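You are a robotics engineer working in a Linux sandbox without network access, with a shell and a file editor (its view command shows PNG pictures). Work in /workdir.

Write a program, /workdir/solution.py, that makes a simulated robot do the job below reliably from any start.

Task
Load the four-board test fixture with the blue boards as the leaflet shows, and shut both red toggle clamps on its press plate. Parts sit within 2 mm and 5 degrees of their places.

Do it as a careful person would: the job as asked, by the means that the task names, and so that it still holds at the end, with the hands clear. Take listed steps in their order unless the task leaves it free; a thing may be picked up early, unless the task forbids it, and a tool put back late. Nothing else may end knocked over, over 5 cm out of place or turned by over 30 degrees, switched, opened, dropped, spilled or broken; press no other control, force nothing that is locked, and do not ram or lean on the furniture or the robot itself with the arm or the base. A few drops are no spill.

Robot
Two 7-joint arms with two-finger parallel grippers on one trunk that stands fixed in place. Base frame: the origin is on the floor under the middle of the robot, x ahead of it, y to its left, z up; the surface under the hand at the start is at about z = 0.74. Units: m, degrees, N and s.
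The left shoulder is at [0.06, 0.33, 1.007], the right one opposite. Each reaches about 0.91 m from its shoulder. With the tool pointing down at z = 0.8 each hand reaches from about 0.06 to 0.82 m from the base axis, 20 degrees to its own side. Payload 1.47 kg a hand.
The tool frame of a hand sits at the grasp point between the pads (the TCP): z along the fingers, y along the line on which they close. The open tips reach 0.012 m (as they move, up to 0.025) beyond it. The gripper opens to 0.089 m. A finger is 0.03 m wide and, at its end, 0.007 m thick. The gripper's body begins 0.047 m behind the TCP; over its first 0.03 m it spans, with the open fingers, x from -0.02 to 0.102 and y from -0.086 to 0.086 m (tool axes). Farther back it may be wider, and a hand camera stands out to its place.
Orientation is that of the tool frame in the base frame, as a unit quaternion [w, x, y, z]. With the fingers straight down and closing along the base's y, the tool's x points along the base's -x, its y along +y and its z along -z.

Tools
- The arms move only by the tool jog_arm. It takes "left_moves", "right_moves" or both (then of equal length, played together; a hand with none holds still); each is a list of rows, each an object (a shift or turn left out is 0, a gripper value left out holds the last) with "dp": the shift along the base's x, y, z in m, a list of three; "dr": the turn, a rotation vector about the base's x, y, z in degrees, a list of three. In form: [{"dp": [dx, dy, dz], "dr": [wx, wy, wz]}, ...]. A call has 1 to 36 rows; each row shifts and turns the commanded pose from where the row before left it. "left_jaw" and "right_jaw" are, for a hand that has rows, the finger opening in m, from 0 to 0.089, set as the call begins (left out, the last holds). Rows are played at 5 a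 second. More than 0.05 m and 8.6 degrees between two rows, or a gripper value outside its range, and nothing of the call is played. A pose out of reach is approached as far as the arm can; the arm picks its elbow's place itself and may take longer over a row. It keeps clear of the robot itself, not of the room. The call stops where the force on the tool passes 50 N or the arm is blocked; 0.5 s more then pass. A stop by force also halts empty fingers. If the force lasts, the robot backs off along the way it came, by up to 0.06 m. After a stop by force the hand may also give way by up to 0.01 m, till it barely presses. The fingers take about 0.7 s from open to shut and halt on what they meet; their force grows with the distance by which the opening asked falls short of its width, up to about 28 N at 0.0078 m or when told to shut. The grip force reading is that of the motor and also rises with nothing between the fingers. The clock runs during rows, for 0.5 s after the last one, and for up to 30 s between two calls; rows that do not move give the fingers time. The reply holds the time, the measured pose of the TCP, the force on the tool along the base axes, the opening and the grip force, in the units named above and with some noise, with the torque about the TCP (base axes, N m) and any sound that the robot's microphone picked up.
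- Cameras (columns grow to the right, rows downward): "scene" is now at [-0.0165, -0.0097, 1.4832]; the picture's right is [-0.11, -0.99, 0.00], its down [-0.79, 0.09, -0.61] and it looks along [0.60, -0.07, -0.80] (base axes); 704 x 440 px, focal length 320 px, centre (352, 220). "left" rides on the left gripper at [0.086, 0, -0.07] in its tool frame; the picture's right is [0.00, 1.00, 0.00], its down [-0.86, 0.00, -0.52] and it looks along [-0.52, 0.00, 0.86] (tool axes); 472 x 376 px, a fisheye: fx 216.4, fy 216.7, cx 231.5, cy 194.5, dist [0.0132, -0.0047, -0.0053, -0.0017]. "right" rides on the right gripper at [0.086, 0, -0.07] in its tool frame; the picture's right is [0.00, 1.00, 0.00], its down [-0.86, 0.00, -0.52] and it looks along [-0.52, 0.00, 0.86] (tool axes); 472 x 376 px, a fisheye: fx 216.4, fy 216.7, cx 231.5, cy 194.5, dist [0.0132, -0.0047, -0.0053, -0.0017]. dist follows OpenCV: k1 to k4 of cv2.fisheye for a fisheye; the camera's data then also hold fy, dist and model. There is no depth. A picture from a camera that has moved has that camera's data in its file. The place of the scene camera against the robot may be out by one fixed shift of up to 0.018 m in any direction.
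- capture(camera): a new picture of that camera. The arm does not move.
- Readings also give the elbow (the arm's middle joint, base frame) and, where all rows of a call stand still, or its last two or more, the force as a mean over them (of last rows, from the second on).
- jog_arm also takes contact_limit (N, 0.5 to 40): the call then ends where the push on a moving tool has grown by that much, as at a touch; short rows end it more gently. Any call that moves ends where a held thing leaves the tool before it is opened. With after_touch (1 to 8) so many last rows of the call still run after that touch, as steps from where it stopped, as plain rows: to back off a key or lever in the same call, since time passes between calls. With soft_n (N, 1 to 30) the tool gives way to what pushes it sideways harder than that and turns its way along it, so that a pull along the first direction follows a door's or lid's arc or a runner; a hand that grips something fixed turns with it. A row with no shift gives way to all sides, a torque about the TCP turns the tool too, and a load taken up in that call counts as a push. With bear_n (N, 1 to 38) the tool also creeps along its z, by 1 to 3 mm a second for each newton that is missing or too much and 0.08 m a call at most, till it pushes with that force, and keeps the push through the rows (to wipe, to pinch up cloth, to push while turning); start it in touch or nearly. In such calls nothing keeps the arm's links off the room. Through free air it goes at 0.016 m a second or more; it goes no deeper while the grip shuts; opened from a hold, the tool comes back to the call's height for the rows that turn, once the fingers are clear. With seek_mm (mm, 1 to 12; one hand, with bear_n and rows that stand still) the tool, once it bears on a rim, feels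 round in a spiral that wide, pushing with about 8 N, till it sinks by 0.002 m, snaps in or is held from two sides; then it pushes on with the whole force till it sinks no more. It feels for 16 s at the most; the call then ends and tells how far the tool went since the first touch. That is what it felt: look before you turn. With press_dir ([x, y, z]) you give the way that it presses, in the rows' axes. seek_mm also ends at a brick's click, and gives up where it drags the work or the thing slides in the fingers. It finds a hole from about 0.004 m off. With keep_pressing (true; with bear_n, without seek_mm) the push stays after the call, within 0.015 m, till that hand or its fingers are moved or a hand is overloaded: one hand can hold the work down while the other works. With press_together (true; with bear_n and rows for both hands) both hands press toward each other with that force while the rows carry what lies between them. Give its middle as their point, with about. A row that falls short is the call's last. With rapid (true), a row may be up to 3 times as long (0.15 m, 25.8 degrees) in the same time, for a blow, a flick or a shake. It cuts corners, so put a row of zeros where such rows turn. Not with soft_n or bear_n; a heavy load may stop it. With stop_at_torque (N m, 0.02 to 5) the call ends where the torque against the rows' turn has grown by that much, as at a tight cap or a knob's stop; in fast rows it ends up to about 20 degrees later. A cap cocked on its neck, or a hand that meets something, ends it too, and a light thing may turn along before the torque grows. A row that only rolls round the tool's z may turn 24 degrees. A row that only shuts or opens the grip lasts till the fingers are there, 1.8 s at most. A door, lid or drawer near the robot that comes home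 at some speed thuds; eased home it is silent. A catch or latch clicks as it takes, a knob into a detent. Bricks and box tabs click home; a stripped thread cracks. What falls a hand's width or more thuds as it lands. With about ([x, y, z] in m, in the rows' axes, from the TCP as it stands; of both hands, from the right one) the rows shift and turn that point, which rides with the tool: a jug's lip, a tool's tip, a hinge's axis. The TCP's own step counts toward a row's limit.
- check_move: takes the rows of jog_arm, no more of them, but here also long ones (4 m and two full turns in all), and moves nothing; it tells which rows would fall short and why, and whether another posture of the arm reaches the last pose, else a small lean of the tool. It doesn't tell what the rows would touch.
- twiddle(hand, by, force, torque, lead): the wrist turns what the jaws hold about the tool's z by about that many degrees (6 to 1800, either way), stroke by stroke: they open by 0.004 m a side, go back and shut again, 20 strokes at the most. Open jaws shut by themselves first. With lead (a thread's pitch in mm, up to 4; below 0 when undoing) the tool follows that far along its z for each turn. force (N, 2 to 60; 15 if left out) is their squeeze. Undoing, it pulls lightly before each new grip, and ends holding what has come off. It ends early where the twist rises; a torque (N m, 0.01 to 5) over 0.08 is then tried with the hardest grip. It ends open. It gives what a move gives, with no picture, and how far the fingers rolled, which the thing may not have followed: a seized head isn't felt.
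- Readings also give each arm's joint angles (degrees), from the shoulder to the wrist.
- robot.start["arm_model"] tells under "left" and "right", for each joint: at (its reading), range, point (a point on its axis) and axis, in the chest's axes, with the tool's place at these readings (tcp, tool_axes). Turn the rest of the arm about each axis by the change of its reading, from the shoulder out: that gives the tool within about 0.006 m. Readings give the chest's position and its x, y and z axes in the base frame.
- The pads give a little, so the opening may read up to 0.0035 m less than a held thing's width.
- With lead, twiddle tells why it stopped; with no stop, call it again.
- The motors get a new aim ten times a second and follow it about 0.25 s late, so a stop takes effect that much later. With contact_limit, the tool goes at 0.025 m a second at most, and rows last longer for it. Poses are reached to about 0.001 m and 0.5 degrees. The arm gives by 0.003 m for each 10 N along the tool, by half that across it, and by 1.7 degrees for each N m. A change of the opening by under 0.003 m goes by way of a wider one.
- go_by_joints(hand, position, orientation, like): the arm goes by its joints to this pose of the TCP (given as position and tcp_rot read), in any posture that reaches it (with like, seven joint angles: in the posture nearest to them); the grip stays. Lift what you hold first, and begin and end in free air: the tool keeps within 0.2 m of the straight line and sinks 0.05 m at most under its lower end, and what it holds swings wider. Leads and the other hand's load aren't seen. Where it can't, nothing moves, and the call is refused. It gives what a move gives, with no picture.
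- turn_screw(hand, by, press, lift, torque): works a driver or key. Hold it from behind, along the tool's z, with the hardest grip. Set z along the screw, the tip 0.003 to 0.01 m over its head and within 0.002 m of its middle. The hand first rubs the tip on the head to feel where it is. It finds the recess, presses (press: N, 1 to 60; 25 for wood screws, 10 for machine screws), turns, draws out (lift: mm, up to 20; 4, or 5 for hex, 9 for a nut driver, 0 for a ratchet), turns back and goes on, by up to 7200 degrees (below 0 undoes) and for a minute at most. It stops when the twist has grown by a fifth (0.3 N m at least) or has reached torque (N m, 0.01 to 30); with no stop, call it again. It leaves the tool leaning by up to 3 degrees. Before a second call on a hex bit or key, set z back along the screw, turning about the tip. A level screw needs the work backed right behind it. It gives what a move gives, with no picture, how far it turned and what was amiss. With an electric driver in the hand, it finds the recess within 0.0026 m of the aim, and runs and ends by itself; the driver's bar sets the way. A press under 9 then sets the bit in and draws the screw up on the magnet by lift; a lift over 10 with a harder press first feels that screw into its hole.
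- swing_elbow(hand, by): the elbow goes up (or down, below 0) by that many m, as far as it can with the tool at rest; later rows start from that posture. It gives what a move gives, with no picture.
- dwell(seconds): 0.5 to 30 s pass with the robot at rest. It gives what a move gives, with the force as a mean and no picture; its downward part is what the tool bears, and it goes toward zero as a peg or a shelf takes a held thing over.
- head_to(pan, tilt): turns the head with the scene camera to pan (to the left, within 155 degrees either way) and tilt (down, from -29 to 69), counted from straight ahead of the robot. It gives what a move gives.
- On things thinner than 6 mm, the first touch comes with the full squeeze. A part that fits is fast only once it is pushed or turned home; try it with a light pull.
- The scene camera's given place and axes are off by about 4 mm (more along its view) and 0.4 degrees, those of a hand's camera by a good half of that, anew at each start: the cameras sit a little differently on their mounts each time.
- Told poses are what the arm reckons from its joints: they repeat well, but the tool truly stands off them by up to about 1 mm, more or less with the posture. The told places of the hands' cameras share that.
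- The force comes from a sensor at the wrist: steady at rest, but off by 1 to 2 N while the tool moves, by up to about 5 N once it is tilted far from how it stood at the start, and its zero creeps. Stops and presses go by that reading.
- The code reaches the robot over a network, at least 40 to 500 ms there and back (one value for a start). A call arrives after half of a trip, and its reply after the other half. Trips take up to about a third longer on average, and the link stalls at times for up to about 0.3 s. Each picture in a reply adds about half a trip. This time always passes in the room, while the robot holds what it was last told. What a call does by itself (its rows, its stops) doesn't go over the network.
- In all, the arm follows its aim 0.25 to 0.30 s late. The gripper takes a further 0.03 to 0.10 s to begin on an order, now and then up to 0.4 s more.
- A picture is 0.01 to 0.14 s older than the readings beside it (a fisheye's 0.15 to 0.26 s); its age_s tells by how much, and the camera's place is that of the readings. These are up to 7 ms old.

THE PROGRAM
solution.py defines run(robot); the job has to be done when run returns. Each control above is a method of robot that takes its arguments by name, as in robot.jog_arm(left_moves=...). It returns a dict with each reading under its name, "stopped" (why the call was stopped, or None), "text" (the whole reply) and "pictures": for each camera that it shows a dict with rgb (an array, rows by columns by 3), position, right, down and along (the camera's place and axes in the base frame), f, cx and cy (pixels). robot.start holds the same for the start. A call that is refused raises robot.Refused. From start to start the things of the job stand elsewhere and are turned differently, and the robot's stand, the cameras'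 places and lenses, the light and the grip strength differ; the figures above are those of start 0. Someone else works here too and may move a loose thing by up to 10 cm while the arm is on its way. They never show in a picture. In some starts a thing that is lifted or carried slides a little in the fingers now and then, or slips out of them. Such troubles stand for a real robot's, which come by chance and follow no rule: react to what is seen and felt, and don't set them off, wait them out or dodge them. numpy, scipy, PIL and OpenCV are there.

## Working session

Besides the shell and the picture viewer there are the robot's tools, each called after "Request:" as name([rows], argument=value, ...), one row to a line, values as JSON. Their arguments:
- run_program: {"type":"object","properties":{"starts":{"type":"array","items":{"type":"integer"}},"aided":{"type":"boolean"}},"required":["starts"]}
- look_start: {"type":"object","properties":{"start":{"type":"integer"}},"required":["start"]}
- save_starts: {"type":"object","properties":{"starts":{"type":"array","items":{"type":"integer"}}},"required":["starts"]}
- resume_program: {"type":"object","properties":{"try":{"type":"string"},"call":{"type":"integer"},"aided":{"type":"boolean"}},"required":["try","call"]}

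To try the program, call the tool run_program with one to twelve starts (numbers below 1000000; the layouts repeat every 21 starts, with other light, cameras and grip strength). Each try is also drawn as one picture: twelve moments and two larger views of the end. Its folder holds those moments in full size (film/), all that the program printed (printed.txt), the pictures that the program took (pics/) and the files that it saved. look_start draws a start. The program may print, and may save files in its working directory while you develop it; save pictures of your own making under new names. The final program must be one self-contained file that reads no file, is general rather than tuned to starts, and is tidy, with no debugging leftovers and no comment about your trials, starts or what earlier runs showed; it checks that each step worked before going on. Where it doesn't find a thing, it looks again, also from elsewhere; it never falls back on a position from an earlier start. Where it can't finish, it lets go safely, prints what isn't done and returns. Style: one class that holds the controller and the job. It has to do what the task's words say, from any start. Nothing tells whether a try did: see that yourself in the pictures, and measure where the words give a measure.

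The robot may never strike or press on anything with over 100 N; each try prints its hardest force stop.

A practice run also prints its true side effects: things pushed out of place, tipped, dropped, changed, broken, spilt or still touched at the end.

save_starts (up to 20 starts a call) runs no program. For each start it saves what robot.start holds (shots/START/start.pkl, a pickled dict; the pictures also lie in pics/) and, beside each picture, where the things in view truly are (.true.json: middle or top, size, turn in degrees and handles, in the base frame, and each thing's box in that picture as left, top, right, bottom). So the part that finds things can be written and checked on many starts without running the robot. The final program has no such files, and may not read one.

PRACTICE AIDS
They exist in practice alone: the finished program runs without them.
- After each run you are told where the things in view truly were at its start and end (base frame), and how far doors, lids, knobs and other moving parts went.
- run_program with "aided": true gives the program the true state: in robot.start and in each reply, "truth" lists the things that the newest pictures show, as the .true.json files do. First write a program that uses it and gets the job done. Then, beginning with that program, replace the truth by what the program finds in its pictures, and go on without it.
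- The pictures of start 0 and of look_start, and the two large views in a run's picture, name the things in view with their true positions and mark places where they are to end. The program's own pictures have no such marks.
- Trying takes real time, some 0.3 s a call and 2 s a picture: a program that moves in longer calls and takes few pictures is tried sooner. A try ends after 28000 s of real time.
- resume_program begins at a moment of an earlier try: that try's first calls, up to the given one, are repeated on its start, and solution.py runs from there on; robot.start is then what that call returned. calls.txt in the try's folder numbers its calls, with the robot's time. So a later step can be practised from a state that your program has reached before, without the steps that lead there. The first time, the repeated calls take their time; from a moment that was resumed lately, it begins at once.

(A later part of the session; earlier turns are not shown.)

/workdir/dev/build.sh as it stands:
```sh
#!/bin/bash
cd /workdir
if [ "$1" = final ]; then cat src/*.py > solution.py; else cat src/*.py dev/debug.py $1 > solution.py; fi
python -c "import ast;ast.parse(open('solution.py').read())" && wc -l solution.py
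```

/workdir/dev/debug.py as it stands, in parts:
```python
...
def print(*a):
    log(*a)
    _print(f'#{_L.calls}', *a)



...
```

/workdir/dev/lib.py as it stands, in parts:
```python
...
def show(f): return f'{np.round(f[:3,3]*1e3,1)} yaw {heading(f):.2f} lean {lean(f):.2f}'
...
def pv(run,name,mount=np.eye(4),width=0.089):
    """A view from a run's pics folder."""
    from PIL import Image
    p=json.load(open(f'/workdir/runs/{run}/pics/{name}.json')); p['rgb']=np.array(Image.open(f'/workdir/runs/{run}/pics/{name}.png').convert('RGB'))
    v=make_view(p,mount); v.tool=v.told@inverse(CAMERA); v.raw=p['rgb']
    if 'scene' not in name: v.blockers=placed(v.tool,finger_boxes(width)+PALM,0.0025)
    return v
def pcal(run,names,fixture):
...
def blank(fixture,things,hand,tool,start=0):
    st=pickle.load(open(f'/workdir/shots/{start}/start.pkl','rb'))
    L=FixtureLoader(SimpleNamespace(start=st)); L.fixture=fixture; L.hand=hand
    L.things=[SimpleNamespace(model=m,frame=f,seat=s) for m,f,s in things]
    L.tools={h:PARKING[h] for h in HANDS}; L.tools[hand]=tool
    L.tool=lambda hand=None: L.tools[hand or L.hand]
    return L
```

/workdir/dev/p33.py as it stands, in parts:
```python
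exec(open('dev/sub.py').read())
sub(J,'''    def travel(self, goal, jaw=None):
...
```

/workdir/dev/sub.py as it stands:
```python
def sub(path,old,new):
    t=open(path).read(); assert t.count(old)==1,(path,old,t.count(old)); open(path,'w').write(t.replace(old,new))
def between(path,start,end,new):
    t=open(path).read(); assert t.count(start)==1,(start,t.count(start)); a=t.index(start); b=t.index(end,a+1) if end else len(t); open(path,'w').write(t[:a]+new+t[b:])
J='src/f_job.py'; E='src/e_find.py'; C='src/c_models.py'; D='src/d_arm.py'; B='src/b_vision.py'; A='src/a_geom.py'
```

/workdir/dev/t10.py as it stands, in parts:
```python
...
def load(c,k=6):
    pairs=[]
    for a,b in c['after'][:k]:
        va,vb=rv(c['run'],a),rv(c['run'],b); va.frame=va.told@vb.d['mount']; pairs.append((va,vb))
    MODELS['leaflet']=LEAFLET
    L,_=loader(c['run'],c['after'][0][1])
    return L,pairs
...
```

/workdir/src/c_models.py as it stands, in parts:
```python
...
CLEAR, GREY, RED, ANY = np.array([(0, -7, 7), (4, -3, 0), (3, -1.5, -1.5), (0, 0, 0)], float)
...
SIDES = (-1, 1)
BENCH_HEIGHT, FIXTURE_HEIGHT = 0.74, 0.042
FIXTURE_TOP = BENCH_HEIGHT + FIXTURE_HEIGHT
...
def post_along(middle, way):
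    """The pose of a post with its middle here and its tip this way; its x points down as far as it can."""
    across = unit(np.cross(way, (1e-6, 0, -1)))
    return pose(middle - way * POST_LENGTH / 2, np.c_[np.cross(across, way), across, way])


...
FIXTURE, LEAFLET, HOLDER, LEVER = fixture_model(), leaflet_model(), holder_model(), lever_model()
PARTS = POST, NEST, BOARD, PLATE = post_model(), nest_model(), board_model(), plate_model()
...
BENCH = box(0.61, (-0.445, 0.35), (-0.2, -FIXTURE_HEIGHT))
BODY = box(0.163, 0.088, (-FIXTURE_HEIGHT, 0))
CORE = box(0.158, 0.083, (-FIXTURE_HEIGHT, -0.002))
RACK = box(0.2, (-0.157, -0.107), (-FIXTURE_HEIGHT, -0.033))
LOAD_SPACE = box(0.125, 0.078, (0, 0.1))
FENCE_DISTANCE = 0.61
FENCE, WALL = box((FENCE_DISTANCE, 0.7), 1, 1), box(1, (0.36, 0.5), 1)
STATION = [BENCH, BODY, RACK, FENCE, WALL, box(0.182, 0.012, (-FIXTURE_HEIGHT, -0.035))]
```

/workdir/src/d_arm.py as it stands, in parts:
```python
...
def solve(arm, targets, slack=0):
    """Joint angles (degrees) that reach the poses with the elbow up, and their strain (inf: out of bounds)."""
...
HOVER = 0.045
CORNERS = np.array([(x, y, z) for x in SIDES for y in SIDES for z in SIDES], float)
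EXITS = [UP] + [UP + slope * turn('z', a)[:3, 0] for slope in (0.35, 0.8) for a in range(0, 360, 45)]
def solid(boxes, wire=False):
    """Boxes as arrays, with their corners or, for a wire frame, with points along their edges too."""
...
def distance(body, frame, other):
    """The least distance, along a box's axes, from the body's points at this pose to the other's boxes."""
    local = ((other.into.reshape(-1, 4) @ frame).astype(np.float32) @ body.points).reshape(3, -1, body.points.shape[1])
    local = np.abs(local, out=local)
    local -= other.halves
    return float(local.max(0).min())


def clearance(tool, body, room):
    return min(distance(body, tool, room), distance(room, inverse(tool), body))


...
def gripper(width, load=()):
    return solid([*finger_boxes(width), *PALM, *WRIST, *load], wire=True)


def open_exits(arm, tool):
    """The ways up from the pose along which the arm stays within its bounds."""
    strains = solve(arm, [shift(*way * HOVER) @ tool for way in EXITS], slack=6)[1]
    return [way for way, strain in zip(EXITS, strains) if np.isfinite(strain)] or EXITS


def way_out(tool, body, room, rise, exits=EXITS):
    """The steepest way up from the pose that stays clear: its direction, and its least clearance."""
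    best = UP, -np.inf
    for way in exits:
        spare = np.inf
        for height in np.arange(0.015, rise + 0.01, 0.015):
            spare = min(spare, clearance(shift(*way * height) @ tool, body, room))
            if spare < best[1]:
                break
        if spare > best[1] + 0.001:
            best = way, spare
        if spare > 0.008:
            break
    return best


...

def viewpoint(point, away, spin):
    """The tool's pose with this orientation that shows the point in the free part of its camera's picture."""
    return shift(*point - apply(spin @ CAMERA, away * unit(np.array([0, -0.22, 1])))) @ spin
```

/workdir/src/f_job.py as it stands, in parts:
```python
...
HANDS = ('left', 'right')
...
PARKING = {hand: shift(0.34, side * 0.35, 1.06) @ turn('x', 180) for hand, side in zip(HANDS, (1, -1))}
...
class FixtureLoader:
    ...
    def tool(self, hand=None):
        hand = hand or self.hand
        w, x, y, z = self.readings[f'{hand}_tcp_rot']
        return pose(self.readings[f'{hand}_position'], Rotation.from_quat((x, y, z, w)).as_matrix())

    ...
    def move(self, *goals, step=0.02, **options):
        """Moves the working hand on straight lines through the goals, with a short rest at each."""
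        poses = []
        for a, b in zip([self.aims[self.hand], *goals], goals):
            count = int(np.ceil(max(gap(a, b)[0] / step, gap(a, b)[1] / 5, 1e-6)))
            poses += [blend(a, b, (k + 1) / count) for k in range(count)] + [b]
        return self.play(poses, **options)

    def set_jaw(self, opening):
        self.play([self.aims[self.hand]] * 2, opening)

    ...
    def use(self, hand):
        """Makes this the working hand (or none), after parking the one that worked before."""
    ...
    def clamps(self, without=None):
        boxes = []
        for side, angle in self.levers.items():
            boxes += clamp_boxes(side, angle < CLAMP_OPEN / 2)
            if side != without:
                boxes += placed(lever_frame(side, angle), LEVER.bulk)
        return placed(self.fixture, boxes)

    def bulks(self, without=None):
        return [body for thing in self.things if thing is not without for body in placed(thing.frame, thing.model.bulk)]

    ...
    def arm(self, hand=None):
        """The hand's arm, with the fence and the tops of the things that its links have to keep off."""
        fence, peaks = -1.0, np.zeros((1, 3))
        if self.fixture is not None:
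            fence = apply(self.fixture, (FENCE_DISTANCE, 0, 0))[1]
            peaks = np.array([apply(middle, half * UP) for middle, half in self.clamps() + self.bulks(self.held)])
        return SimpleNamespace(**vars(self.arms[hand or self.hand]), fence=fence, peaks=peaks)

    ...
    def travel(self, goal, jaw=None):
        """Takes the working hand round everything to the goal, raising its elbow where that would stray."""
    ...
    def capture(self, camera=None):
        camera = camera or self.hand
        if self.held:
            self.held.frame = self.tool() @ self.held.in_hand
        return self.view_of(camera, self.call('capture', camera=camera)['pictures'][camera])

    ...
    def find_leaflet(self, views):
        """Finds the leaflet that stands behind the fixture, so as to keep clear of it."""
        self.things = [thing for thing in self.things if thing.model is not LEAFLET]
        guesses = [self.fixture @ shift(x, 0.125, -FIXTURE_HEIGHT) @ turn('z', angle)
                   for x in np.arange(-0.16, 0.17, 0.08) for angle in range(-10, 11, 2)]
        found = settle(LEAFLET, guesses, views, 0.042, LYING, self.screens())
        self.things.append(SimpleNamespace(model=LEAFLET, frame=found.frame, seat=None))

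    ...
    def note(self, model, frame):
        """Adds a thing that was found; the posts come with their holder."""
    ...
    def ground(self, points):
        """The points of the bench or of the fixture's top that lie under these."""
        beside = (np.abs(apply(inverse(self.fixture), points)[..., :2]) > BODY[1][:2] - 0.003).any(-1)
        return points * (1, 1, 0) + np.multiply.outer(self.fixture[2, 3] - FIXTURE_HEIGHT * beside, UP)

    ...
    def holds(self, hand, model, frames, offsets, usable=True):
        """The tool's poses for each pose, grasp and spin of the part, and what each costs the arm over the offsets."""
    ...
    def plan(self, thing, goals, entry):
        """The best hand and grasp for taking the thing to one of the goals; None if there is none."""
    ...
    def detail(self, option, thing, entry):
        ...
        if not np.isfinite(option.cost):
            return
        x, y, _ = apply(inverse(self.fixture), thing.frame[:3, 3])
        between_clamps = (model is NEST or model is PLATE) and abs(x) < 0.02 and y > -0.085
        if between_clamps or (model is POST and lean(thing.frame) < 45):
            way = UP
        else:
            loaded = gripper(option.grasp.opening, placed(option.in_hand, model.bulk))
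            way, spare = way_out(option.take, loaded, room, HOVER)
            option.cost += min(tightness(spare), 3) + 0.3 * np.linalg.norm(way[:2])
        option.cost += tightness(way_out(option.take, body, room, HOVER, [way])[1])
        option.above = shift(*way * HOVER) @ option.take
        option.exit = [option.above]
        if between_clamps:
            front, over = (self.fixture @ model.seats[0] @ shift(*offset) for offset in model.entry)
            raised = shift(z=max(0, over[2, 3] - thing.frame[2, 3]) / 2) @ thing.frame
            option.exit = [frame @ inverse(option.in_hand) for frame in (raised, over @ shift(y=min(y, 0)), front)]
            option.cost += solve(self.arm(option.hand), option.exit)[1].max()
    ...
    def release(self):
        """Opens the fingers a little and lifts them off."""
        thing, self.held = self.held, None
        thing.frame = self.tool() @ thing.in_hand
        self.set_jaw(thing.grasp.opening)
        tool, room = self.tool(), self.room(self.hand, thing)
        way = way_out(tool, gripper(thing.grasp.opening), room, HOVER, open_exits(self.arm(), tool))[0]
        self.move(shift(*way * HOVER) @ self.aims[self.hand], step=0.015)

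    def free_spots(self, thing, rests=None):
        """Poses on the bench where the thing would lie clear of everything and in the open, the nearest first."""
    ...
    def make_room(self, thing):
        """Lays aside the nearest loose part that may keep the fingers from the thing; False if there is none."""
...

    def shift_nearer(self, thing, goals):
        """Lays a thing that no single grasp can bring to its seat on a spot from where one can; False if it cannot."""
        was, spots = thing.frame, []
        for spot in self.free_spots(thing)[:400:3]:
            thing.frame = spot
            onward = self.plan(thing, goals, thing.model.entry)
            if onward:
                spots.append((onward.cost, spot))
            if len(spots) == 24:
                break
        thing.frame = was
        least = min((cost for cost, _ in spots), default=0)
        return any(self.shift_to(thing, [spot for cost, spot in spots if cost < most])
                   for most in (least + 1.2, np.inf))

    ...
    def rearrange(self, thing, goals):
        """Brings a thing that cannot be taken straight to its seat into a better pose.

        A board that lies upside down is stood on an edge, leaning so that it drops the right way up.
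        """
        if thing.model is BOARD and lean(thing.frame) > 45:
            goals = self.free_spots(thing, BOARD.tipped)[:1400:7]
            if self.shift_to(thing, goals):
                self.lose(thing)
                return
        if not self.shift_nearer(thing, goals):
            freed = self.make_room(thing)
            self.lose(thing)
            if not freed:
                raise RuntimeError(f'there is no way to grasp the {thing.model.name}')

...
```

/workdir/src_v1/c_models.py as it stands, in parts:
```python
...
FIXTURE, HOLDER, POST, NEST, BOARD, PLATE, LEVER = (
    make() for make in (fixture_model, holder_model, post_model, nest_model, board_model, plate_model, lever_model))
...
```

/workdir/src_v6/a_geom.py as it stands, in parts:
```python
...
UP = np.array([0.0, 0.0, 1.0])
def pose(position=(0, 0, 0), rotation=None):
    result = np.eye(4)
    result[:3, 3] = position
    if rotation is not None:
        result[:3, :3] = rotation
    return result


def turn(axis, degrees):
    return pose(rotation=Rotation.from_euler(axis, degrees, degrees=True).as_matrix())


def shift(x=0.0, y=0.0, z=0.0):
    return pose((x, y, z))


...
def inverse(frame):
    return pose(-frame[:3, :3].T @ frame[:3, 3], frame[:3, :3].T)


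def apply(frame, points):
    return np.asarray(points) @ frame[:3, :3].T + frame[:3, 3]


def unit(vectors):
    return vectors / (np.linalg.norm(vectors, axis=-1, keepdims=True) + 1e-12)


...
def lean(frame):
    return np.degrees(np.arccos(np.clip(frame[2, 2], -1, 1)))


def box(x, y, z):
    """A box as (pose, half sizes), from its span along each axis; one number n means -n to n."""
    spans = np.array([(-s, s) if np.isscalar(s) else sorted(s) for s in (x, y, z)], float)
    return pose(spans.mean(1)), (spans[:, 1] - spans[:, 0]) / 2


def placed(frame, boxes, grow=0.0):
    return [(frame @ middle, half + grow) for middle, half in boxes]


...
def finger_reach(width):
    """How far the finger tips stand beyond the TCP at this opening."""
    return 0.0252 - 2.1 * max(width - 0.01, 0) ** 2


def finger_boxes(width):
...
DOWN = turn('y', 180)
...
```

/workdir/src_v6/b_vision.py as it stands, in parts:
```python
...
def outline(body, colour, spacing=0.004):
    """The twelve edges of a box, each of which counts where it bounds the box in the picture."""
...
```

View /workdir/pics/m.png

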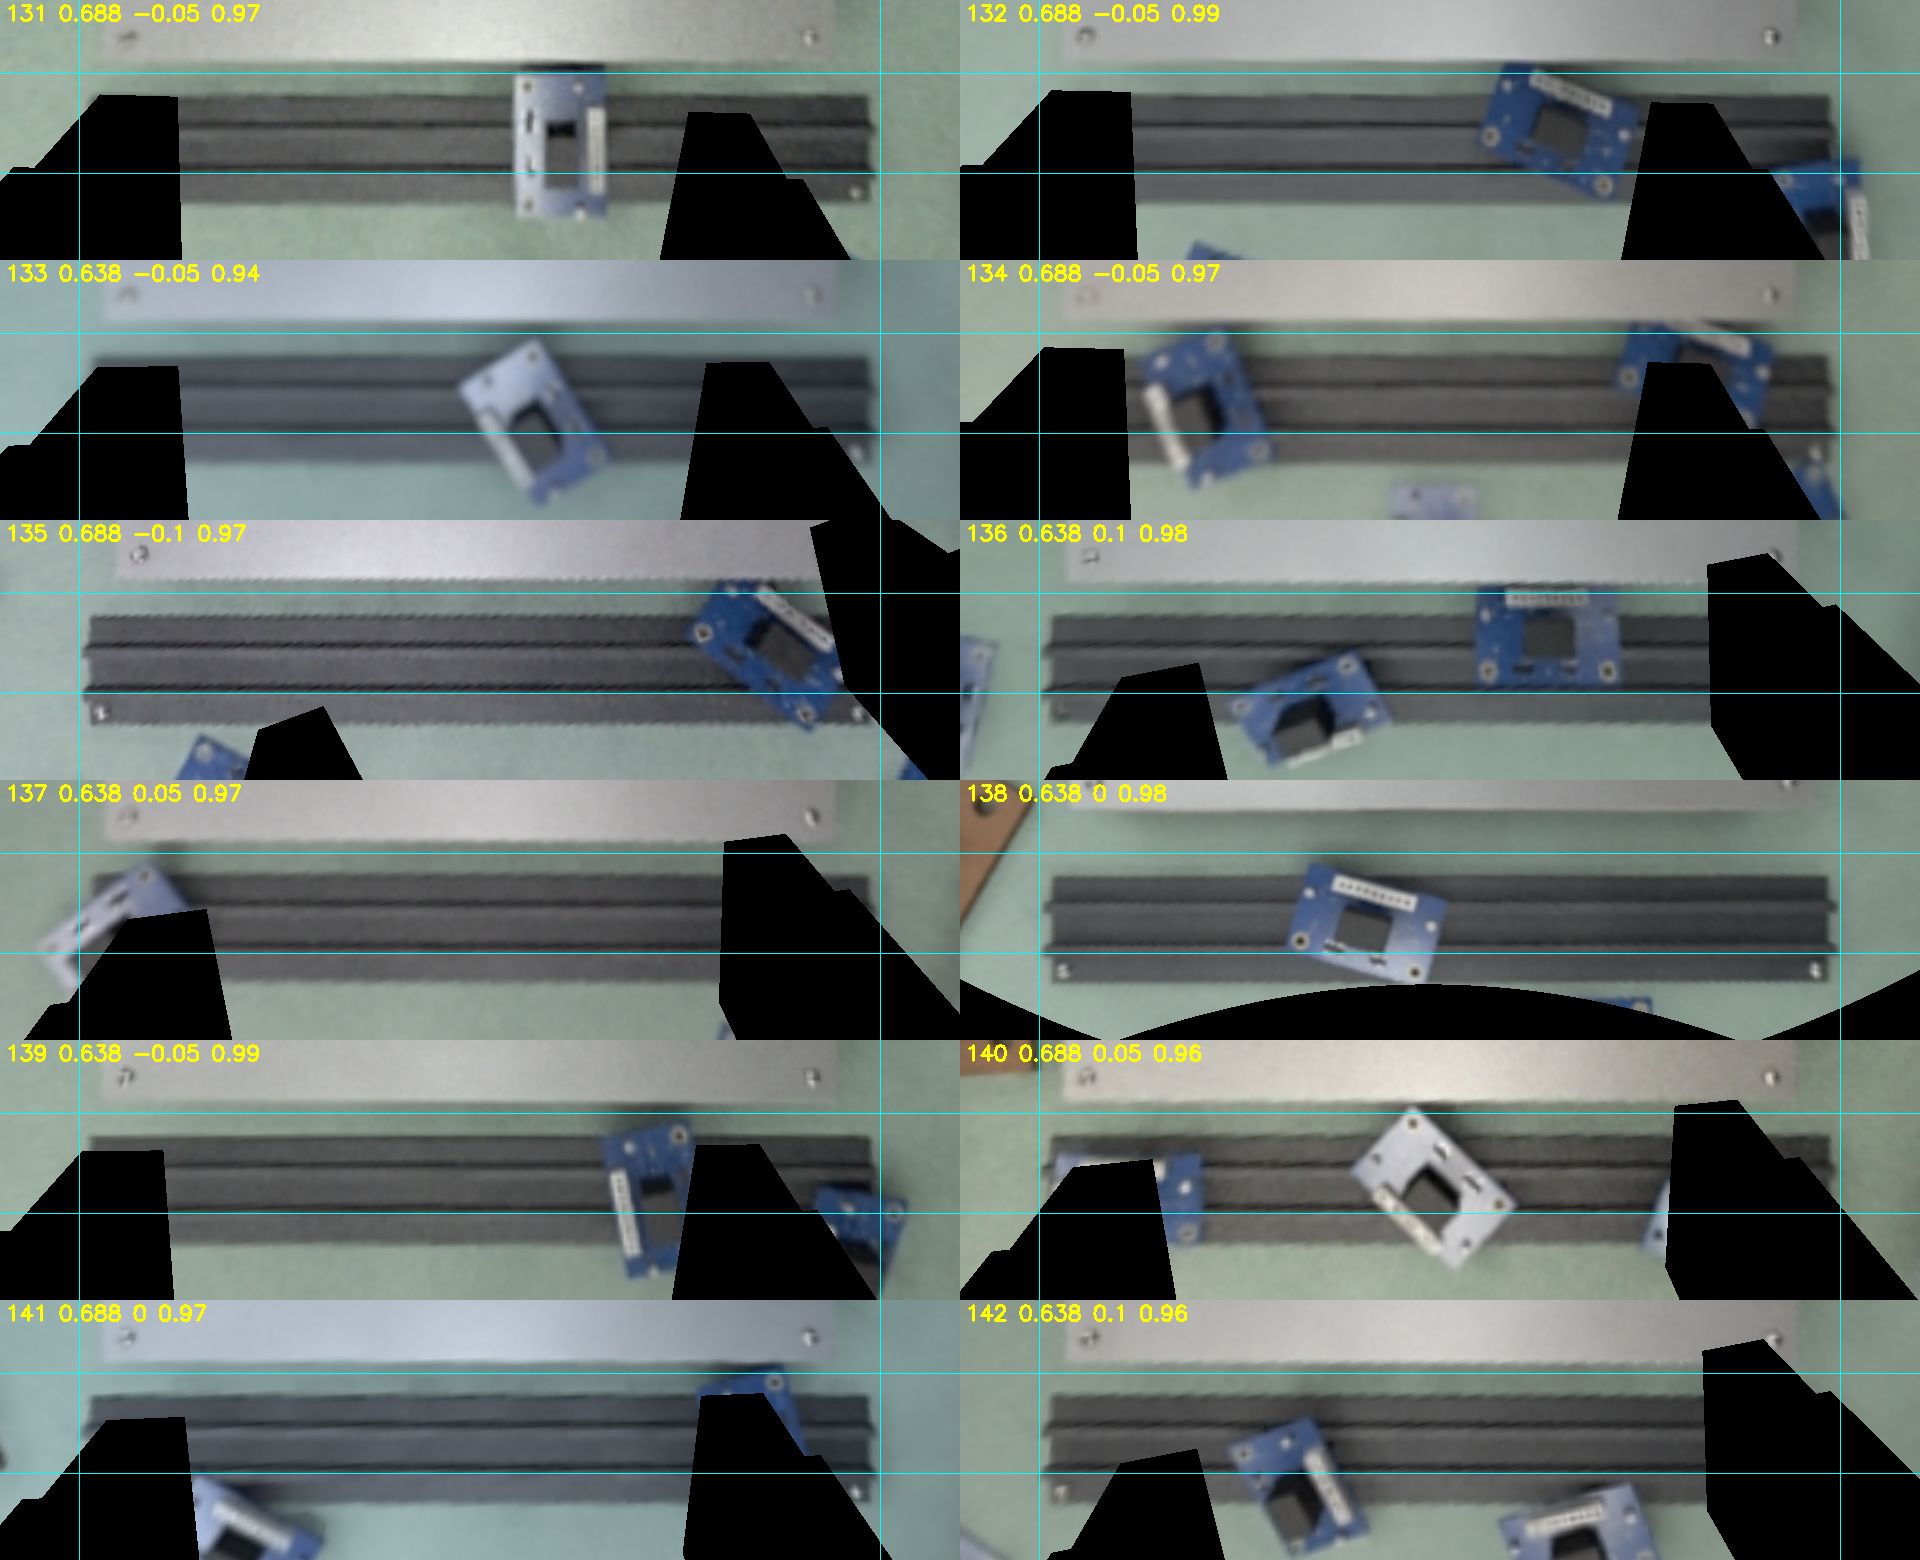

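```bash
cd /workdir && python - <<'EOF'
exec(open('dev/sub.py').read())
sub(C,"BODY = box(0.163, 0.088, (-FIXTURE_HEIGHT, 0))","BODY = box(0.161, 0.086, (-FIXTURE_HEIGHT, 0))")
sub(C,"RACK = box(0.2, (-0.157, -0.107), (-FIXTURE_HEIGHT, -0.033))\n","RACK = [box(0.196, (-0.173, -0.117), (-FIXTURE_HEIGHT, -0.039)), box(0.196, (-0.158, -0.132), (-0.039, -0.033))]\n")
sub(C,"STATION = [BENCH, BODY, RACK, FENCE","STATION = [BENCH, BODY, *RACK, FENCE")
sub(J,"> BODY[1][:2] - 0.003).any(-1)","> BODY[1][:2] - 0.001).any(-1)")
sub(D,'''def way_out(tool, body, room, rise, exits=EXITS):
''','''def gentle_exits(tool, opening, boxes, exits=EXITS):
    """Yields the ways up from the pose along which the open fingers do not brush the thing between them."""
    fingers, thing = solid(finger_boxes(opening), wire=True), solid(boxes)
    for way in exits:
        if all(clearance(shift(*way * z) @ tool, fingers, thing) > 0.001 for z in np.arange(0.004, 0.03, 0.004)):
            yield way


def way_out(tool, body, room, rise, exits=EXITS):
''')
sub(J,'''            way, spare = way_out(option.take, loaded, room, HOVER)
''','''            exits = gentle_exits(option.take, option.grasp.opening, placed(option.take @ option.in_hand, model.bulk))
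            way, spare = way_out(option.take, loaded, room, HOVER, exits)
''')
sub(J,'''        way = way_out(tool, gripper(thing.grasp.opening), room, HOVER, open_exits(self.arm(), tool))[0]
''','''        exits = gentle_exits(tool, thing.grasp.opening, placed(thing.frame, thing.model.bulk), open_exits(self.arm(), tool))
        way = way_out(tool, gripper(thing.grasp.opening), room, HOVER, exits)[0]
''')
EOF
cat > dev/t132b.py <<'EOF'
exec(open('/workdir/dev/lib.py').read())
fx,mount,bf=pickle.load(open('dev/s132.pkl','rb'))
def mk(bf):
    things=[(LEAFLET,fx@shift(0,0.125,-0.042),None),(HOLDER,shift(0.808,-0.35,0.74)@turn('z',90),None),(PLATE,shift(0.535,-0.384,0.74)@turn('z',7),None),(NEST,fx,0)]+[(POST,fx@s,k) for k,s in enumerate(POST.seats)]+[(BOARD,fx@s,k) for k,s in enumerate(BOARD.seats) if k]+[(BOARD,bf,None)]
    return blank(fx,things,'right',PARKING['right'])
if __name__=='__main__':
    L=mk(bf); th=L.things[-1]
    t=time.process_time(); p=L.plan(th,[fx@BOARD.seats[0]],BOARD.entry); print('direct',bool(p),time.process_time()-t)
    t=time.process_time(); goals=L.free_spots(th,BOARD.tipped)[:1400:7]; print('spots',time.process_time()-t)
    t=time.process_time(); p=L.plan(th,goals,[(0,0,0.025)]); print('tipped',p and (p.hand,p.cost,p.grasp.width,180-lean(p.take),180-lean(p.give),show(goals[p.goal])),time.process_time()-t)
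    for hand in HANDS:
        room=L.room(hand,th); tools,cost=L.holds(hand,BOARD,[bf],[HOVER*UP])
        print(hand,[(k,g.width,round(float(cost[0,k,0]),1),round(1e3*clearance(tools[0,k,0],gripper(g.opening),room),1)) for k,g in enumerate(BOARD.grasps) if np.isfinite(cost[0,k,0])])
EOF
time python dev/t132b.py
```

```text
direct False 0.03687938000000002
spots 0.47709442000000013
tipped None 0.15605999999999987
left [(82, 0.07, 1.7, -23.5), (83, 0.07, 0.6, 2.7), (84, 0.07, 0.2, 1.0), (85, 0.07, 0.0, 0.6), (96, 0.07, 0.0, 0.6), (97, 0.07, 0.2, 1.0), (98, 0.07, 0.6, 2.7), (99, 0.07, 1.7, 2.1)]
right [(84, 0.07, 0.8, 1.0), (85, 0.07, 0.2, 0.6), (86, 0.07, 1.3, -1.7), (95, 0.07, 0.8, -8.2), (96, 0.07, 0.0, 0.6), (97, 0.07, 0.8, 1.0)]
real	0m1.249s
user	0m1.388s
sys	0m0.052s
```

```bash
cd /workdir && cat > dev/t132c.py <<'EOF'
src=open('/workdir/dev/t132b.py').read().split("if __name__")[0]; exec(src)
L=mk(bf); th=L.things[-1]
def pick(p):
    print('PICK',p.hand,round(p.cost,2),p.grasp.width,round(180-lean(p.take)),round(180-lean(p.give)),'to',show(p.give@p.in_hand),'way',(p.above-p.take)[:3,3]); return True
L.pick=pick; L.lay=lambda spot: None
t=time.process_time()
try: L.rearrange(th,[fx@BOARD.seats[0]])
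except RuntimeError as e: print(e)
print(time.process_time()-t)
EOF
time python dev/t132c.py
```

```text
PICK left 4.75 0.07 38 15 to [ 447.6 -108.9  757.3] yaw -90.34 lean 180.00 way [-0.0255  0.0255  0.045 ]
102.18797031400001
real	0m59.903s
user	1m42.737s
sys	0m0.080s
```

```bash
cd /workdir && cat > dev/mk132.py <<'EOF'
exec(open('/workdir/dev/lib.py').read())
run='027_start132'; f0=shift(0.688,-0.05,FIXTURE_TOP)@turn('z',-90)
fr,mr,q=pcal(run,['019_right','021_right','024_right'],f0); fl,ml,q2=pcal(run,['008_left','010_left','013_left'],f0); print(q,q2)
L=blank(fr,[],'right',PARKING['right']); L.find_leaflet([pv(run,n,mr) for n in ['019_right','021_right','024_right']])
things=[('leaflet',L.things[0].frame,None),('post holder',shift(0.808,-0.35,0.74)@turn('z',90),None),('press plate',shift(0.535,-0.384,0.74)@turn('z',7),None),('probe nest',fr,0)]+[('guide post',fr@s,k) for k,s in enumerate(POST.seats)]+[('board',fr@s,k) for k,s in enumerate(BOARD.seats) if k]
open('dev/inj_res.py','w').write(f'''

class Resumed(Debug):
    def run(self):
        M={{m.name:m for m in (LEAFLET,HOLDER,*PARTS)}}
        self.mounts.update(left=np.array({ml.tolist()!r}),right=np.array({mr.tolist()!r}))
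        self.fixture=np.array({fr.tolist()!r})
        self.fixture_by=dict(right=self.fixture,left=np.array({fl.tolist()!r}))
        self.things=[SimpleNamespace(model=M[m],frame=np.array(f),seat=s) for m,f,s in {[(m,f.tolist(),s) for m,f,s in things]!r}]
        self.head_view=self.capture('scene')
        self.hand='right'
        self.references=[self.head_view]
        self.inspected=False
        self.lost=[SimpleNamespace(model=BOARD,frame=shift(0.58,-0.17,0.82),seat=None)]
        super().run()
Debug=Resumed
''')
EOF
python dev/mk132.py && awk 'length>120{print FILENAME":"FNR":"$0}' src/*.py; dev/build.sh dev/inj_res.py
```

```text
0.986088379705401 0.9590163934426229
src/f_job.py:802:        exits = gentle_exits(tool, thing.grasp.opening, placed(thing.frame, thing.model.bulk), open_exits(self.arm(), tool))
2110 solution.py
```

Request:
resume_program(try="027_start132", call=141)

```text
start 132: the program ran to its end; ended at 780 s after 186 calls; force stops 0; side effects: none; picture: runs/028_start132/film.png
truly, at the start (base frame, m): guide post middle [0.808, -0.325, 0.78], turned 90.0 degrees; guide post middle [0.808, -0.375, 0.78], turned 90.0 degrees; probe nest middle [0.661, 0.3, 0.752], turned -42.0 degrees; timer board middle [0.456, 0.066, 0.749], turned -20.0 degrees; timer board middle [0.561, -0.108, 0.757], turned -111.0 degrees; timer board middle [0.44, -0.066, 0.749], turned -161.0 degrees; timer board middle [0.506, -0.236, 0.754], turned -173.0 degrees; press plate middle [0.535, -0.384, 0.772], turned 7.0 degrees; second clamp bar middle [0.688, -0.188, 0.871], turned to 88.0 degrees (shut 0.0, open 88.0); second toggle clamp middle [0.688, -0.227, 0.854], turned to 58.0 degrees (shut 0.0, open 58.0); first clamp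 bar middle [0.688, 0.088, 0.871], turned to 88.0 degrees (shut 0.0, open 88.0); first toggle clamp middle [0.688, 0.128, 0.854], turned to 58.0 degrees (shut 0.0, open 58.0)
truly, at the end (base frame, m): guide post middle [0.74, -0.156, 0.8], turned 90.0 degrees; guide post middle [0.74, 0.056, 0.8], turned 135.0 degrees; probe nest middle [0.688, -0.05, 0.794], turned -90.0 degrees; timer board middle [0.657, 0.002, 0.802], turned -90.0 degrees; timer board middle [0.72, -0.102, 0.802], turned -90.0 degrees; timer board middle [0.657, -0.102, 0.802], turned -90.0 degrees; timer board middle [0.719, 0.002, 0.802], turned -90.0 degrees; press plate middle [0.688, -0.049, 0.819], turned -90.0 degrees; second toggle clamp middle [0.688, -0.185, 0.877], turned to -0.0 degrees (shut 0.0, open 58.0)
truly, parts that move: second clamp bar turns from 0 (shut) to 88 (open) degrees: 88 at the start, 0 to 88 on the way, 0 at the end; second toggle clamp turns from 0 (shut) to 58 (open) degrees: 58 at the start, -0 to 58 on the way, -0 at the end; first clamp bar turns from 0 (shut) to 88 (open) degrees: 88 at the start, 0 to 88 on the way, 0 at the end; first toggle clamp turns from 0 (shut) to 58 (open) degrees: 58 at the start, -0 to 58 on the way, -0 at the end
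#112 Trouble: the board is no longer where it was.
#186 The fixture is loaded and both clamps are shut.
#186 cpu 128.709521834
```

```bash
cd /workdir && python - <<'EOF'
exec(open('dev/sub.py').read())
sub(J,'''        tool, room = self.tool(), self.room(self.hand, thing)
        exits = gentle_exits(tool, thing.grasp.opening, placed(thing.frame, thing.model.bulk), open_exits(self.arm(), tool))
        way = way_out(tool, gripper(thing.grasp.opening), room, HOVER, exits)[0]
''','''        tool, opening = self.tool(), thing.grasp.opening
        exits = gentle_exits(tool, opening, placed(thing.frame, thing.model.bulk), open_exits(self.arm(), tool))
        way = way_out(tool, gripper(opening), self.room(self.hand, thing), HOVER, exits)[0]
''')
EOF
cat > dev/tgap.py <<'EOF'
import os; os.environ['OMP_NUM_THREADS']='1'; os.environ['OPENBLAS_NUM_THREADS']='1'
src=open('/workdir/dev/t132b.py').read().split("if __name__")[0]; exec(src)
rng=np.random.default_rng(int(sys.argv[1]))
env=solid([BENCH,BODY,*RACK],wire=False); envw=solid([box(0.3,(-0.158,-0.132),(-0.039,-0.033)),box(0.161,(-0.086,-0.08),(-0.004,0))],wire=True)
pts=np.vstack([apply(m,outline(box(*h),ANY,0.003)[:,:3]) for m,h in BOARD.bulk]+[apply(m,CORNERS*h) for m,h in BOARD.bulk])
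body=solid(BOARD.bulk,wire=True); body.points=np.vstack([pts.T,np.ones(len(pts))]).astype(np.float32)
com=shift(z=0.004)
out=[]
for n in range(int(sys.argv[2])):
    while 1:
        f=pose((rng.uniform(-0.13,0.13),rng.uniform(-0.125,-0.095),0.012),Rotation.random(random_state=rng).as_matrix())
        if distance(body,f@inverse(com),env)>0: break
    for k in range(2500):
        s=rng.choice([0.3,1.0]); d=rng.normal(size=6)*s*np.array([0.0002,0.0006,0.0008,0.03,0.03,0.03])
        g=pose(f[:3,3]+d[:3],Rotation.from_rotvec(d[3:]).as_matrix()@f[:3,:3])
        if g[2,3]+0.25*np.hypot(*d[:2])<f[2,3] and distance(body,g@inverse(com),env)>0: f=g
    loc=f@inverse(com); L=mk(fx@loc); th=L.things[-1]; best=(-1,None)
    for hand in HANDS:
        room=L.room(hand,th); tools,cost=L.holds(hand,BOARD,[th.frame],[HOVER*UP])
        for k,g in enumerate(BOARD.grasps):
            if np.isfinite(cost[0,k,0]):
                c=clearance(tools[0,k,0],gripper(g.opening),room)
                if c>best[0]: best=(c,g.width)
    direct=bool(L.plan(th,[fx@BOARD.seats[0]],BOARD.entry))
    aside=direct or bool(L.plan(th,L.free_spots(th)[:400:12],[(0,0,0.025)]))
    print(n,np.round(loc[:3,3]*1e3),'lean',round(lean(loc)),'normal',np.round(loc[:3,2],2),'xaxis',np.round(loc[:3,0],2),'best',round(best[0]*1e3,1),best[1],'direct' if direct else 'aside' if aside else 'NONE',flush=True)
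    out.append((loc,direct,aside))
pickle.dump(out,open(f'dev/gap{sys.argv[1]}.pkl','wb'))
EOF
(timeout 500 python dev/tgap.py 1 40 > /tmp/g1.txt &  timeout 500 python dev/tgap.py 2 40 > /tmp/g2.txt; wait); cat /tmp/g1.txt /tmp/g2.txt | awk '{print $NF}' | sort | uniq -c; grep -h NONE /tmp/g1.txt /tmp/g2.txt
```

```text
     21 NONE
     29 aside
     30 direct
2 [-127. -125.  -26.] lean 47 normal [0.1  0.73 0.68] xaxis [-0.99  0.14  0.  ] best -0.4 0.07 NONE
5 [ -63. -108.   -5.] lean 116 normal [-0.59  0.68 -0.44] xaxis [-0.1   0.47  0.87] best -3.3 0.044 NONE
6 [ -57. -114.  -20.] lean 127 normal [-0.34 -0.72 -0.61] xaxis [-0.87  0.48 -0.08] best -4.7 0.07 NONE
8 [ -10. -106.  -24.] lean 132 normal [ 0.09 -0.74 -0.67] xaxis [ 0.99  0.12 -0.  ] best 5.1 0.07 NONE
9 [-110. -114.  -13.] lean 153 normal [-0.02  0.45 -0.89] xaxis [ 0.56 -0.73 -0.38] best -1.9 0.044 NONE
12 [ -56. -116.  -13.] lean 154 normal [ 0.04  0.44 -0.9 ] xaxis [-0.48 -0.78 -0.4 ] best -1.2 0.044 NONE
24 [   3. -123.  -20.] lean 150 normal [ 0.29  0.4  -0.87] xaxis [-0.81  0.59 -0.  ] best -1.9 0.07 NONE
28 [ -58. -114.  -15.] lean 105 normal [-0.55  0.79 -0.26] xaxis [-0.83 -0.53  0.15] best -9.1 0.07 NONE
34 [ 110. -108.  -19.] lean 115 normal [-0.32  0.85 -0.42] xaxis [ 0.94  0.33 -0.06] best -4.0 0.07 NONE
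35 [ 86. -90. -20.] lean 97 normal [ 0.02 -0.99 -0.13] xaxis [-1.   -0.02  0.  ] best -11.4 0.07 NONE
37 [ -43. -107.  -11.] lean 150 normal [ 0.01  0.5  -0.87] xaxis [0.65 0.66 0.39] best -1.5 0.07 NONE
38 [  37. -114.  -13.] lean 153 normal [ 0.    0.46 -0.89] xaxis [ 0.81 -0.52 -0.27] best -2.1 0.07 NONE
0 [ -61. -114.  -22.] lean 131 normal [-0.28 -0.7  -0.66] xaxis [-0.93  0.38 -0.  ] best 0.5 0.07 NONE
8 [   9. -119.  -14.] lean 154 normal [-0.14  0.41 -0.9 ] xaxis [ 0.58 -0.7  -0.41] best -1.8 0.044 NONE
15 [ -40. -110.  -18.] lean 93 normal [ 0.58  0.81 -0.05] xaxis [-0.82  0.58 -0.06] best -10.8 0.07 NONE
16 [ 126. -118.  -14.] lean 152 normal [ 0.25  0.41 -0.88] xaxis [-0.56 -0.68 -0.47] best 0.8 0.044 NONE
19 [  57. -108.  -36.] lean 15 normal [-0.01  0.27  0.96] xaxis [-1.    0.   -0.01] best -1.3 0.0238 NONE
23 [-100. -119.  -14.] lean 151 normal [ 0.28  0.39 -0.87] xaxis [-0.57 -0.66 -0.48] best 0.6 0.044 NONE
29 [ -18. -115.  -14.] lean 152 normal [ 0.02  0.47 -0.88] xaxis [-0.78  0.56  0.28] best -2.0 0.044 NONE
34 [ -44. -119.  -18.] lean 143 normal [-0.44 -0.41 -0.8 ] xaxis [-0.67 -0.44  0.6 ] best 4.1 0.044 NONE
35 [ 120. -107.   -6.] lean 107 normal [-0.23  0.93 -0.29] xaxis [0.01 0.3  0.95] best 4.1 0.044 NONE
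```

```bash
cd /workdir && python - <<'EOF'
exec(open('dev/sub.py').read())
sub(J,'''    def shift_nearer(self, thing, goals):
''','''    def slides(self, thing, middle):
        """The shortest shifts over what the thing lies on that take it into the open, one for each free direction."""
        body, level, result = solid(thing.model.bulk, wire=True), self.ground(middle)[2], []
        walls = [wall for wall in placed(self.fixture, STATION) if wall[0][2, 3] + wall[1][2] > level + 0.001]
        room = solid(walls + self.clamps() + self.bulks(thing))
        for angle in range(0, 360, 45):
            for slide in np.outer(np.arange(0.02, 0.33, 0.01), (self.fixture @ turn('z', angle))[:3, 0]):
                spare = clearance(shift(*slide) @ thing.frame, body, room)
                if spare < -0.004 or abs(self.ground(middle + slide)[2] - level) > 0.01:
                    break
                if spare > 0.025:
                    result.append(slide)
                    break
        return sorted(result, key=np.linalg.norm)

    def push_clear(self, thing):
        """Pushes a thing into the open with shut fingers; False if there is no way to."""
        corners, body = apply(thing.frame, solid(thing.model.bulk).points[:3].T), gripper(0)
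        middle = corners.mean(0)
        for slide, hand in ((slide, hand) for slide in self.slides(thing, middle) for hand in HANDS):
            room, arm = self.room(hand, thing), self.arm(hand)
            starts = pushing_poses(corners, unit(slide), self.ground(middle)[2])
            slide = slide + 0.015 * unit(slide)
            strains = np.maximum(solve(arm, starts)[1], solve(arm, shift(*slide) @ starts)[1])
            for start in starts[np.isfinite(strains)]:
                above = shift(z=HOVER) @ start
                way = [shift(*slide * part) @ start for part in np.linspace(0, 1, 30)]
                if (all(clearance(tool, body, room) > 0.0015 for tool in way + [above, shift(*slide) @ above])
                        and self.way(hand, self.tool(hand), above, 0)):
                    self.use(hand)
                    self.set_jaw(0)
                    self.travel(above)
                    if not self.move(start, step=0.005, contact_limit=5):
                        self.move(way[-1], step=0.005, contact_limit=8)
                        thing.frame = shift(*(self.tool() - start)[:2, 3]) @ thing.frame
                        self.move(shift(*-0.005 * unit(slide)) @ self.tool())
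                    self.move(shift(z=HOVER) @ self.tool())
                    return True
        return False

    def shift_nearer(self, thing, goals):
''')
sub(J,"freed = self.make_room(thing)","freed = self.make_room(thing) or self.push_clear(thing)")
sub(D,'''def viewpoint(point, away, spin):
''','''def pushing_poses(corners, way, level):
    """Tool poses with the shut finger tips behind a thing and just above this level, those that push best first."""
    tips = np.array([(x * 0.015, y * 0.007, finger_reach(0)) for x in SIDES for y in SIDES])
    along = pose(rotation=np.c_[way, np.cross(UP, way), UP])
    local = apply(inverse(along), corners)
    leans = [turn('x', side) @ turn('y', ahead) for side in (0, -15, 15, -30, 30) for ahead in (0, -20, 20)]
    poses = []
    for height, aside in ((height, aside) for height in (0.0025, 0.0055) for aside in (0, -0.006, 0.006, -0.012, 0.012)):
        for spin in (leaning @ turn('z', roll) @ DOWN for roll in (90, 270, 0, 180) for leaning in leans):
            x, y, z = apply(spin, tips).T
            poses.append(along @ shift(local[:, 0].min() - 0.012 - x.max(), local[:, 1].mean() + aside - y.mean(),
                                       level + height - z.min()) @ spin)
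    return np.array(poses)


def viewpoint(point, away, spin):
''')
EOF
cat > dev/tpush.py <<'EOF'
import os; os.environ['OMP_NUM_THREADS']='1'; os.environ['OPENBLAS_NUM_THREADS']='1'
src=open('/workdir/dev/t132b.py').read().split("if __name__")[0]; exec(src)
def stub(L):
    L.log=[]
    L.use=lambda h: setattr(L,'hand',h); L.set_jaw=lambda o: None
    def go(g,*a,**k): L.tools[L.hand]=g; L.log.append(g)
    L.travel=go; L.move=go
def tryit(L,th,tag):
    stub(L); t=time.process_time(); was=th.frame; ok=L.push_clear(th); f=inverse(L.fixture)
    print(tag,np.round((f@was)[:3,3]*1e3),round(lean(was)),ok,ok and (L.hand,np.round(apply(f@L.log[1],(0,0,0.025))*1e3),np.round((f@L.log[1])[:3,2],2),np.round((f@L.log[1])[:3,1],2),np.round((f@th.frame)[:3,3]*1e3)),f'{time.process_time()-t:.1f}s',flush=True)
if sys.argv[1]=='b':
    for k in (1,2):
        for n,(loc,direct,aside) in enumerate(pickle.load(open(f'dev/gap{k}.pkl','rb'))):
            if not aside:
                L=mk(fx@loc); tryit(L,L.things[-1],(k,n))
else:
    rng=np.random.default_rng(0)
    for n in range(150):
        F=shift(rng.choice([0.638,0.688]),rng.choice([-0.1,-0.05,0,0.05,0.1]),FIXTURE_TOP)@turn('z',-90)
        things=[(LEAFLET,F@shift(rng.uniform(-0.04,0.0),0.125,-0.042),None),(HOLDER,F@shift(0.3,0.12,-0.042),None)]
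        L=blank(F,things,'right',PARKING['right']); room=solid(placed(F,STATION[1:])+L.clamps()+L.bulks())
        while 1:
            m=L.ground(apply(F,(rng.uniform(-0.15,0.3),rng.uniform(-0.04,0.125),0)))+0.0051*UP
            p=post_along(m,turn('z',rng.uniform(0,360))[:3,0])
            if clearance(p,solid(POST.bulk,True),room)>0: break
        L.note(POST,p); th=L.things[-1]
        if L.plan(th,[F@POST.seats[0]],POST.entry) or L.plan(th,L.free_spots(th)[:400:9],[(0,0,0.025)]): continue
        print(n,F[:2,3],np.round(apply(inverse(F),m)*1e3),np.round((inverse(F)@p)[:3,2],2),end=' ')
        tryit(L,th,'')
EOF
(timeout 500 python dev/tpush.py b > /tmp/g1.txt 2>&1 &  timeout 500 python dev/tpush.py p > /tmp/g2.txt 2>&1; wait); cat /tmp/g1.txt /tmp/g2.txt | sed 's/array//g; s/  */ /g'
```

```text
(1, 2) [-127. -125. -26.] 47 True ('left', ([ -63., -119., -36.]), ([-0., 0., -1.]), ([-0., -1., -0.]), ([-282., -125., -26.])) 1.2s
(1, 5) [ -63. -108. -5.] 116 True ('left', ([ -22., -102., -32.]), ([-0. , 0.5 , -0.87]), ([ 1., -0., -0.]), ([-268., -108., -5.])) 1.7s
(1, 6) [ -57. -114. -20.] 127 True ('left', ([ 7., -109., -33.]), ([ 0.34, 0.24, -0.91]), ([-0. , -0.97, -0.26]), ([-282., -114., -20.])) 1.6s
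(1, 8) [ -10. -106. -24.] 132 True ('left', ([ 53., -107., -37.]), ([-0. , 0.26, -0.97]), ([-0. , -0.97, -0.26]), ([-275., -106., -24.])) 1.6s
(1, 9) [-110. -114. -13.] 153 True ('left', ([ -45., -109., -37.]), ([-0. , 0.26, -0.97]), ([-0. , -0.97, -0.26]), ([-285., -114., -13.])) 1.6s
(1, 12) [ -56. -116. -13.] 154 True ('left', ([ 7., -105., -37.]), ([-0. , 0.26, -0.97]), ([-0. , -0.97, -0.26]), ([-271., -116., -13.])) 1.7s
(1, 24) [ 3. -123. -20.] 150 True ('left', ([ 70., -105., -37.]), ([-0. , 0.26, -0.97]), ([-0. , -0.97, -0.26]), ([-282., -123., -20.])) 1.7s
(1, 28) [ -58. -114. -15.] 105 True ('left', ([ -1., -108., -37.]), ([-0. , 0.26, -0.97]), ([-0. , -0.97, -0.26]), ([-273., -114., -15.])) 1.7s
(1, 34) [ 110. -108. -19.] 115 False False 1.3s
(1, 35) [ 86. -90. -20.] 97 False False 1.3s
(1, 37) [ -43. -107. -11.] 150 True ('left', ([ 24., -108., -37.]), ([-0. , 0.26, -0.97]), ([-0. , -0.97, -0.26]), ([-268., -107., -11.])) 1.7s
(1, 38) [ 37. -114. -13.] 153 True ('left', ([ 104., -109., -33.]), ([ 0.34, 0.24, -0.91]), ([-0. , -0.97, -0.26]), ([-278., -114., -13.])) 1.7s
(2, 0) [ -61. -114. -22.] 131 True ('left', ([ 4., -108., -37.]), ([-0. , 0.26, -0.97]), ([-0. , -0.97, -0.26]), ([-276., -114., -22.])) 1.7s
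(2, 8) [ 9. -119. -14.] 154 True ('left', ([ 74., -108., -37.]), ([-0. , 0.26, -0.97]), ([-0. , -0.97, -0.26]), ([-286., -119., -14.])) 1.7s
(2, 15) [ -40. -110. -18.] 93 True ('left', ([ 17., -106., -37.]), ([-0. , 0.26, -0.97]), ([-0. , -0.97, -0.26]), ([-275., -110., -18.])) 1.7s
(2, 16) [ 126. -118. -14.] 152 False False 1.3s
(2, 19) [ 57. -108. -36.] 15 True ('left', ([ 118., -106., -33.]), ([ 0.34, 0.24, -0.91]), ([-0. , -0.97, -0.26]), ([-278., -108., -36.])) 1.7s
(2, 23) [-100. -119. -14.] 151 True ('left', ([ -35., -107., -37.]), ([-0. , 0.26, -0.97]), ([-0. , -0.97, -0.26]), ([-265., -119., -14.])) 1.2s
(2, 29) [ -18. -115. -14.] 152 True ('left', ([ 49., -109., -33.]), ([ 0.34, 0.24, -0.91]), ([-0. , -0.97, -0.26]), ([-283., -115., -14.])) 1.8s
(2, 34) [ -44. -119. -18.] 143 True ('left', ([ 20., -105., -37.]), ([-0. , 0.26, -0.97]), ([-0. , -0.97, -0.26]), ([-289., -119., -18.])) 2.0s
(2, 35) [ 120. -107. -6.] 107 False False 1.3s
6 [0.688 0. ] [ 26. 107. -37.] [-0.99 0.14 0. ] [ 62. 102. -37.] 90 False False 0.0s
9 [0.688 0.05 ] [-127. 27. 5.] [-0.95 0.32 0. ] [-92. 15. 5.] 90 False False 1.0s
18 [0.638 0. ] [-41. 107. -37.] [-0.99 0.15 0. ] [ -5. 101. -37.] 90 False False 0.4s
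27 [0.688 0.1 ] [187. 102. -37.] [-1. 0.02 0. ] [223. 101. -37.] 90 False False 0.7s
```

```bash
cd /workdir && sed -i 's/np.arange(0.02, 0.33, 0.01)/np.arange(0.02, 0.45, 0.01)/' src/f_job.py && sed -i 's/range(150)/range(400)/' dev/tpush.py && (timeout 500 python dev/tpush.py b > /tmp/g1.txt 2>&1 &  timeout 500 python dev/tpush.py p > /tmp/g2.txt 2>&1; wait); (grep -c True /tmp/g1.txt; cat /tmp/g2.txt) | sed 's/array//g; s/  */ /g'; cat dev/inj6.py
```

```text
21
6 [0.688 0. ] [ 26. 107. -37.] [-0.99 0.14 0. ] [ 62. 102. -37.] 90 False False 0.3s
9 [0.688 0.05 ] [-127. 27. 5.] [-0.95 0.32 0. ] [-92. 15. 5.] 90 False False 1.0s
18 [0.638 0. ] [-41. 107. -37.] [-0.99 0.15 0. ] [ -5. 101. -37.] 90 False False 0.3s
27 [0.688 0.1 ] [187. 102. -37.] [-1. 0.02 0. ] [223. 101. -37.] 90 False False 0.6s
40 [ 0.688 -0.1 ] [205. 92. -37.] [-0.9 -0.44 0. ] [238. 108. -37.] 90 True ('right', ([217., 131., -30.]), ([-0.47, 0.34, -0.81]), ([-0.17, -0.94, -0.3 ]), ([ 238., -217., -37.])) 1.6s


import zlib as _zl
class Drops(Debug):
    """Drops boards at the fixture's edges or tilted, then lets the job recover."""
    def place(self, plan, seat):
        thing = plan.thing
        if thing.model is not BOARD or self.drops_left <= 0 or not self.armed:
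            self.armed = True
            return super().place(plan, seat)
        for _ in range(60):
            r = self.rng
            spin = pose(rotation=(plan.before @ plan.in_hand)[:3, :3])
            if r.random() < 0.6:
                at = (r.uniform(-0.16, 0.16), -0.088 - r.uniform(0.0, 0.014), r.uniform(0.035, 0.05)) if r.random() < 0.75 else (r.choice(SIDES) * (0.163 + r.uniform(0, 0.02)), r.uniform(-0.085, -0.045), 0.045)
                frame = shift(*apply(self.fixture, at)) @ turn('z', r.uniform(-90, 90)) @ spin
            else:
                at = (r.uniform(-0.35, 0.35), r.uniform(-0.3, -0.12), 0.05)
                a = r.uniform(0, 360)
                frame = shift(*apply(self.fixture, at)) @ turn('z', a) @ turn('x', r.uniform(70, 100)) @ turn('z', -a + r.uniform(-90, 90)) @ spin
            goal = frame @ inverse(thing.in_hand)
            if lean(goal) > 95 and np.isfinite(solve(self.arm(), [goal])[1][0]) and clearance(goal, gripper(0.05, placed(thing.in_hand, BOARD.bulk)), self.room(self.hand)) > 0.008 and self.way(self.hand, self.aims[self.hand], goal, self.width(), thing, thing.in_hand):
                break
        else:
            return super().place(plan, seat)
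        self.drops_left -= 1
        self.armed = False
        self.travel(goal)
        thing.frame = self.tool() @ thing.in_hand
        self.held = None
        self.play([self.aims[self.hand]] * 6, 0.05)
        print('DROP', _show(inverse(self.fixture) @ thing.frame))
        self.lose(thing)
        raise RuntimeError('injected drop')

    def note(self, model, frame):
        super().note(model, frame)
        if model is BOARD and self.drops_left < 2:
            print('NOTED', _show(inverse(self.fixture) @ frame))

    def run(self):
        self.rng = np.random.default_rng(_zl.crc32(np.ascontiguousarray(self.robot.start['pictures']['scene']['rgb']).tobytes()))
        self.drops_left, self.armed = 2, True
        super().run()


MOST_TROUBLES = 6
Debug = Drops
```

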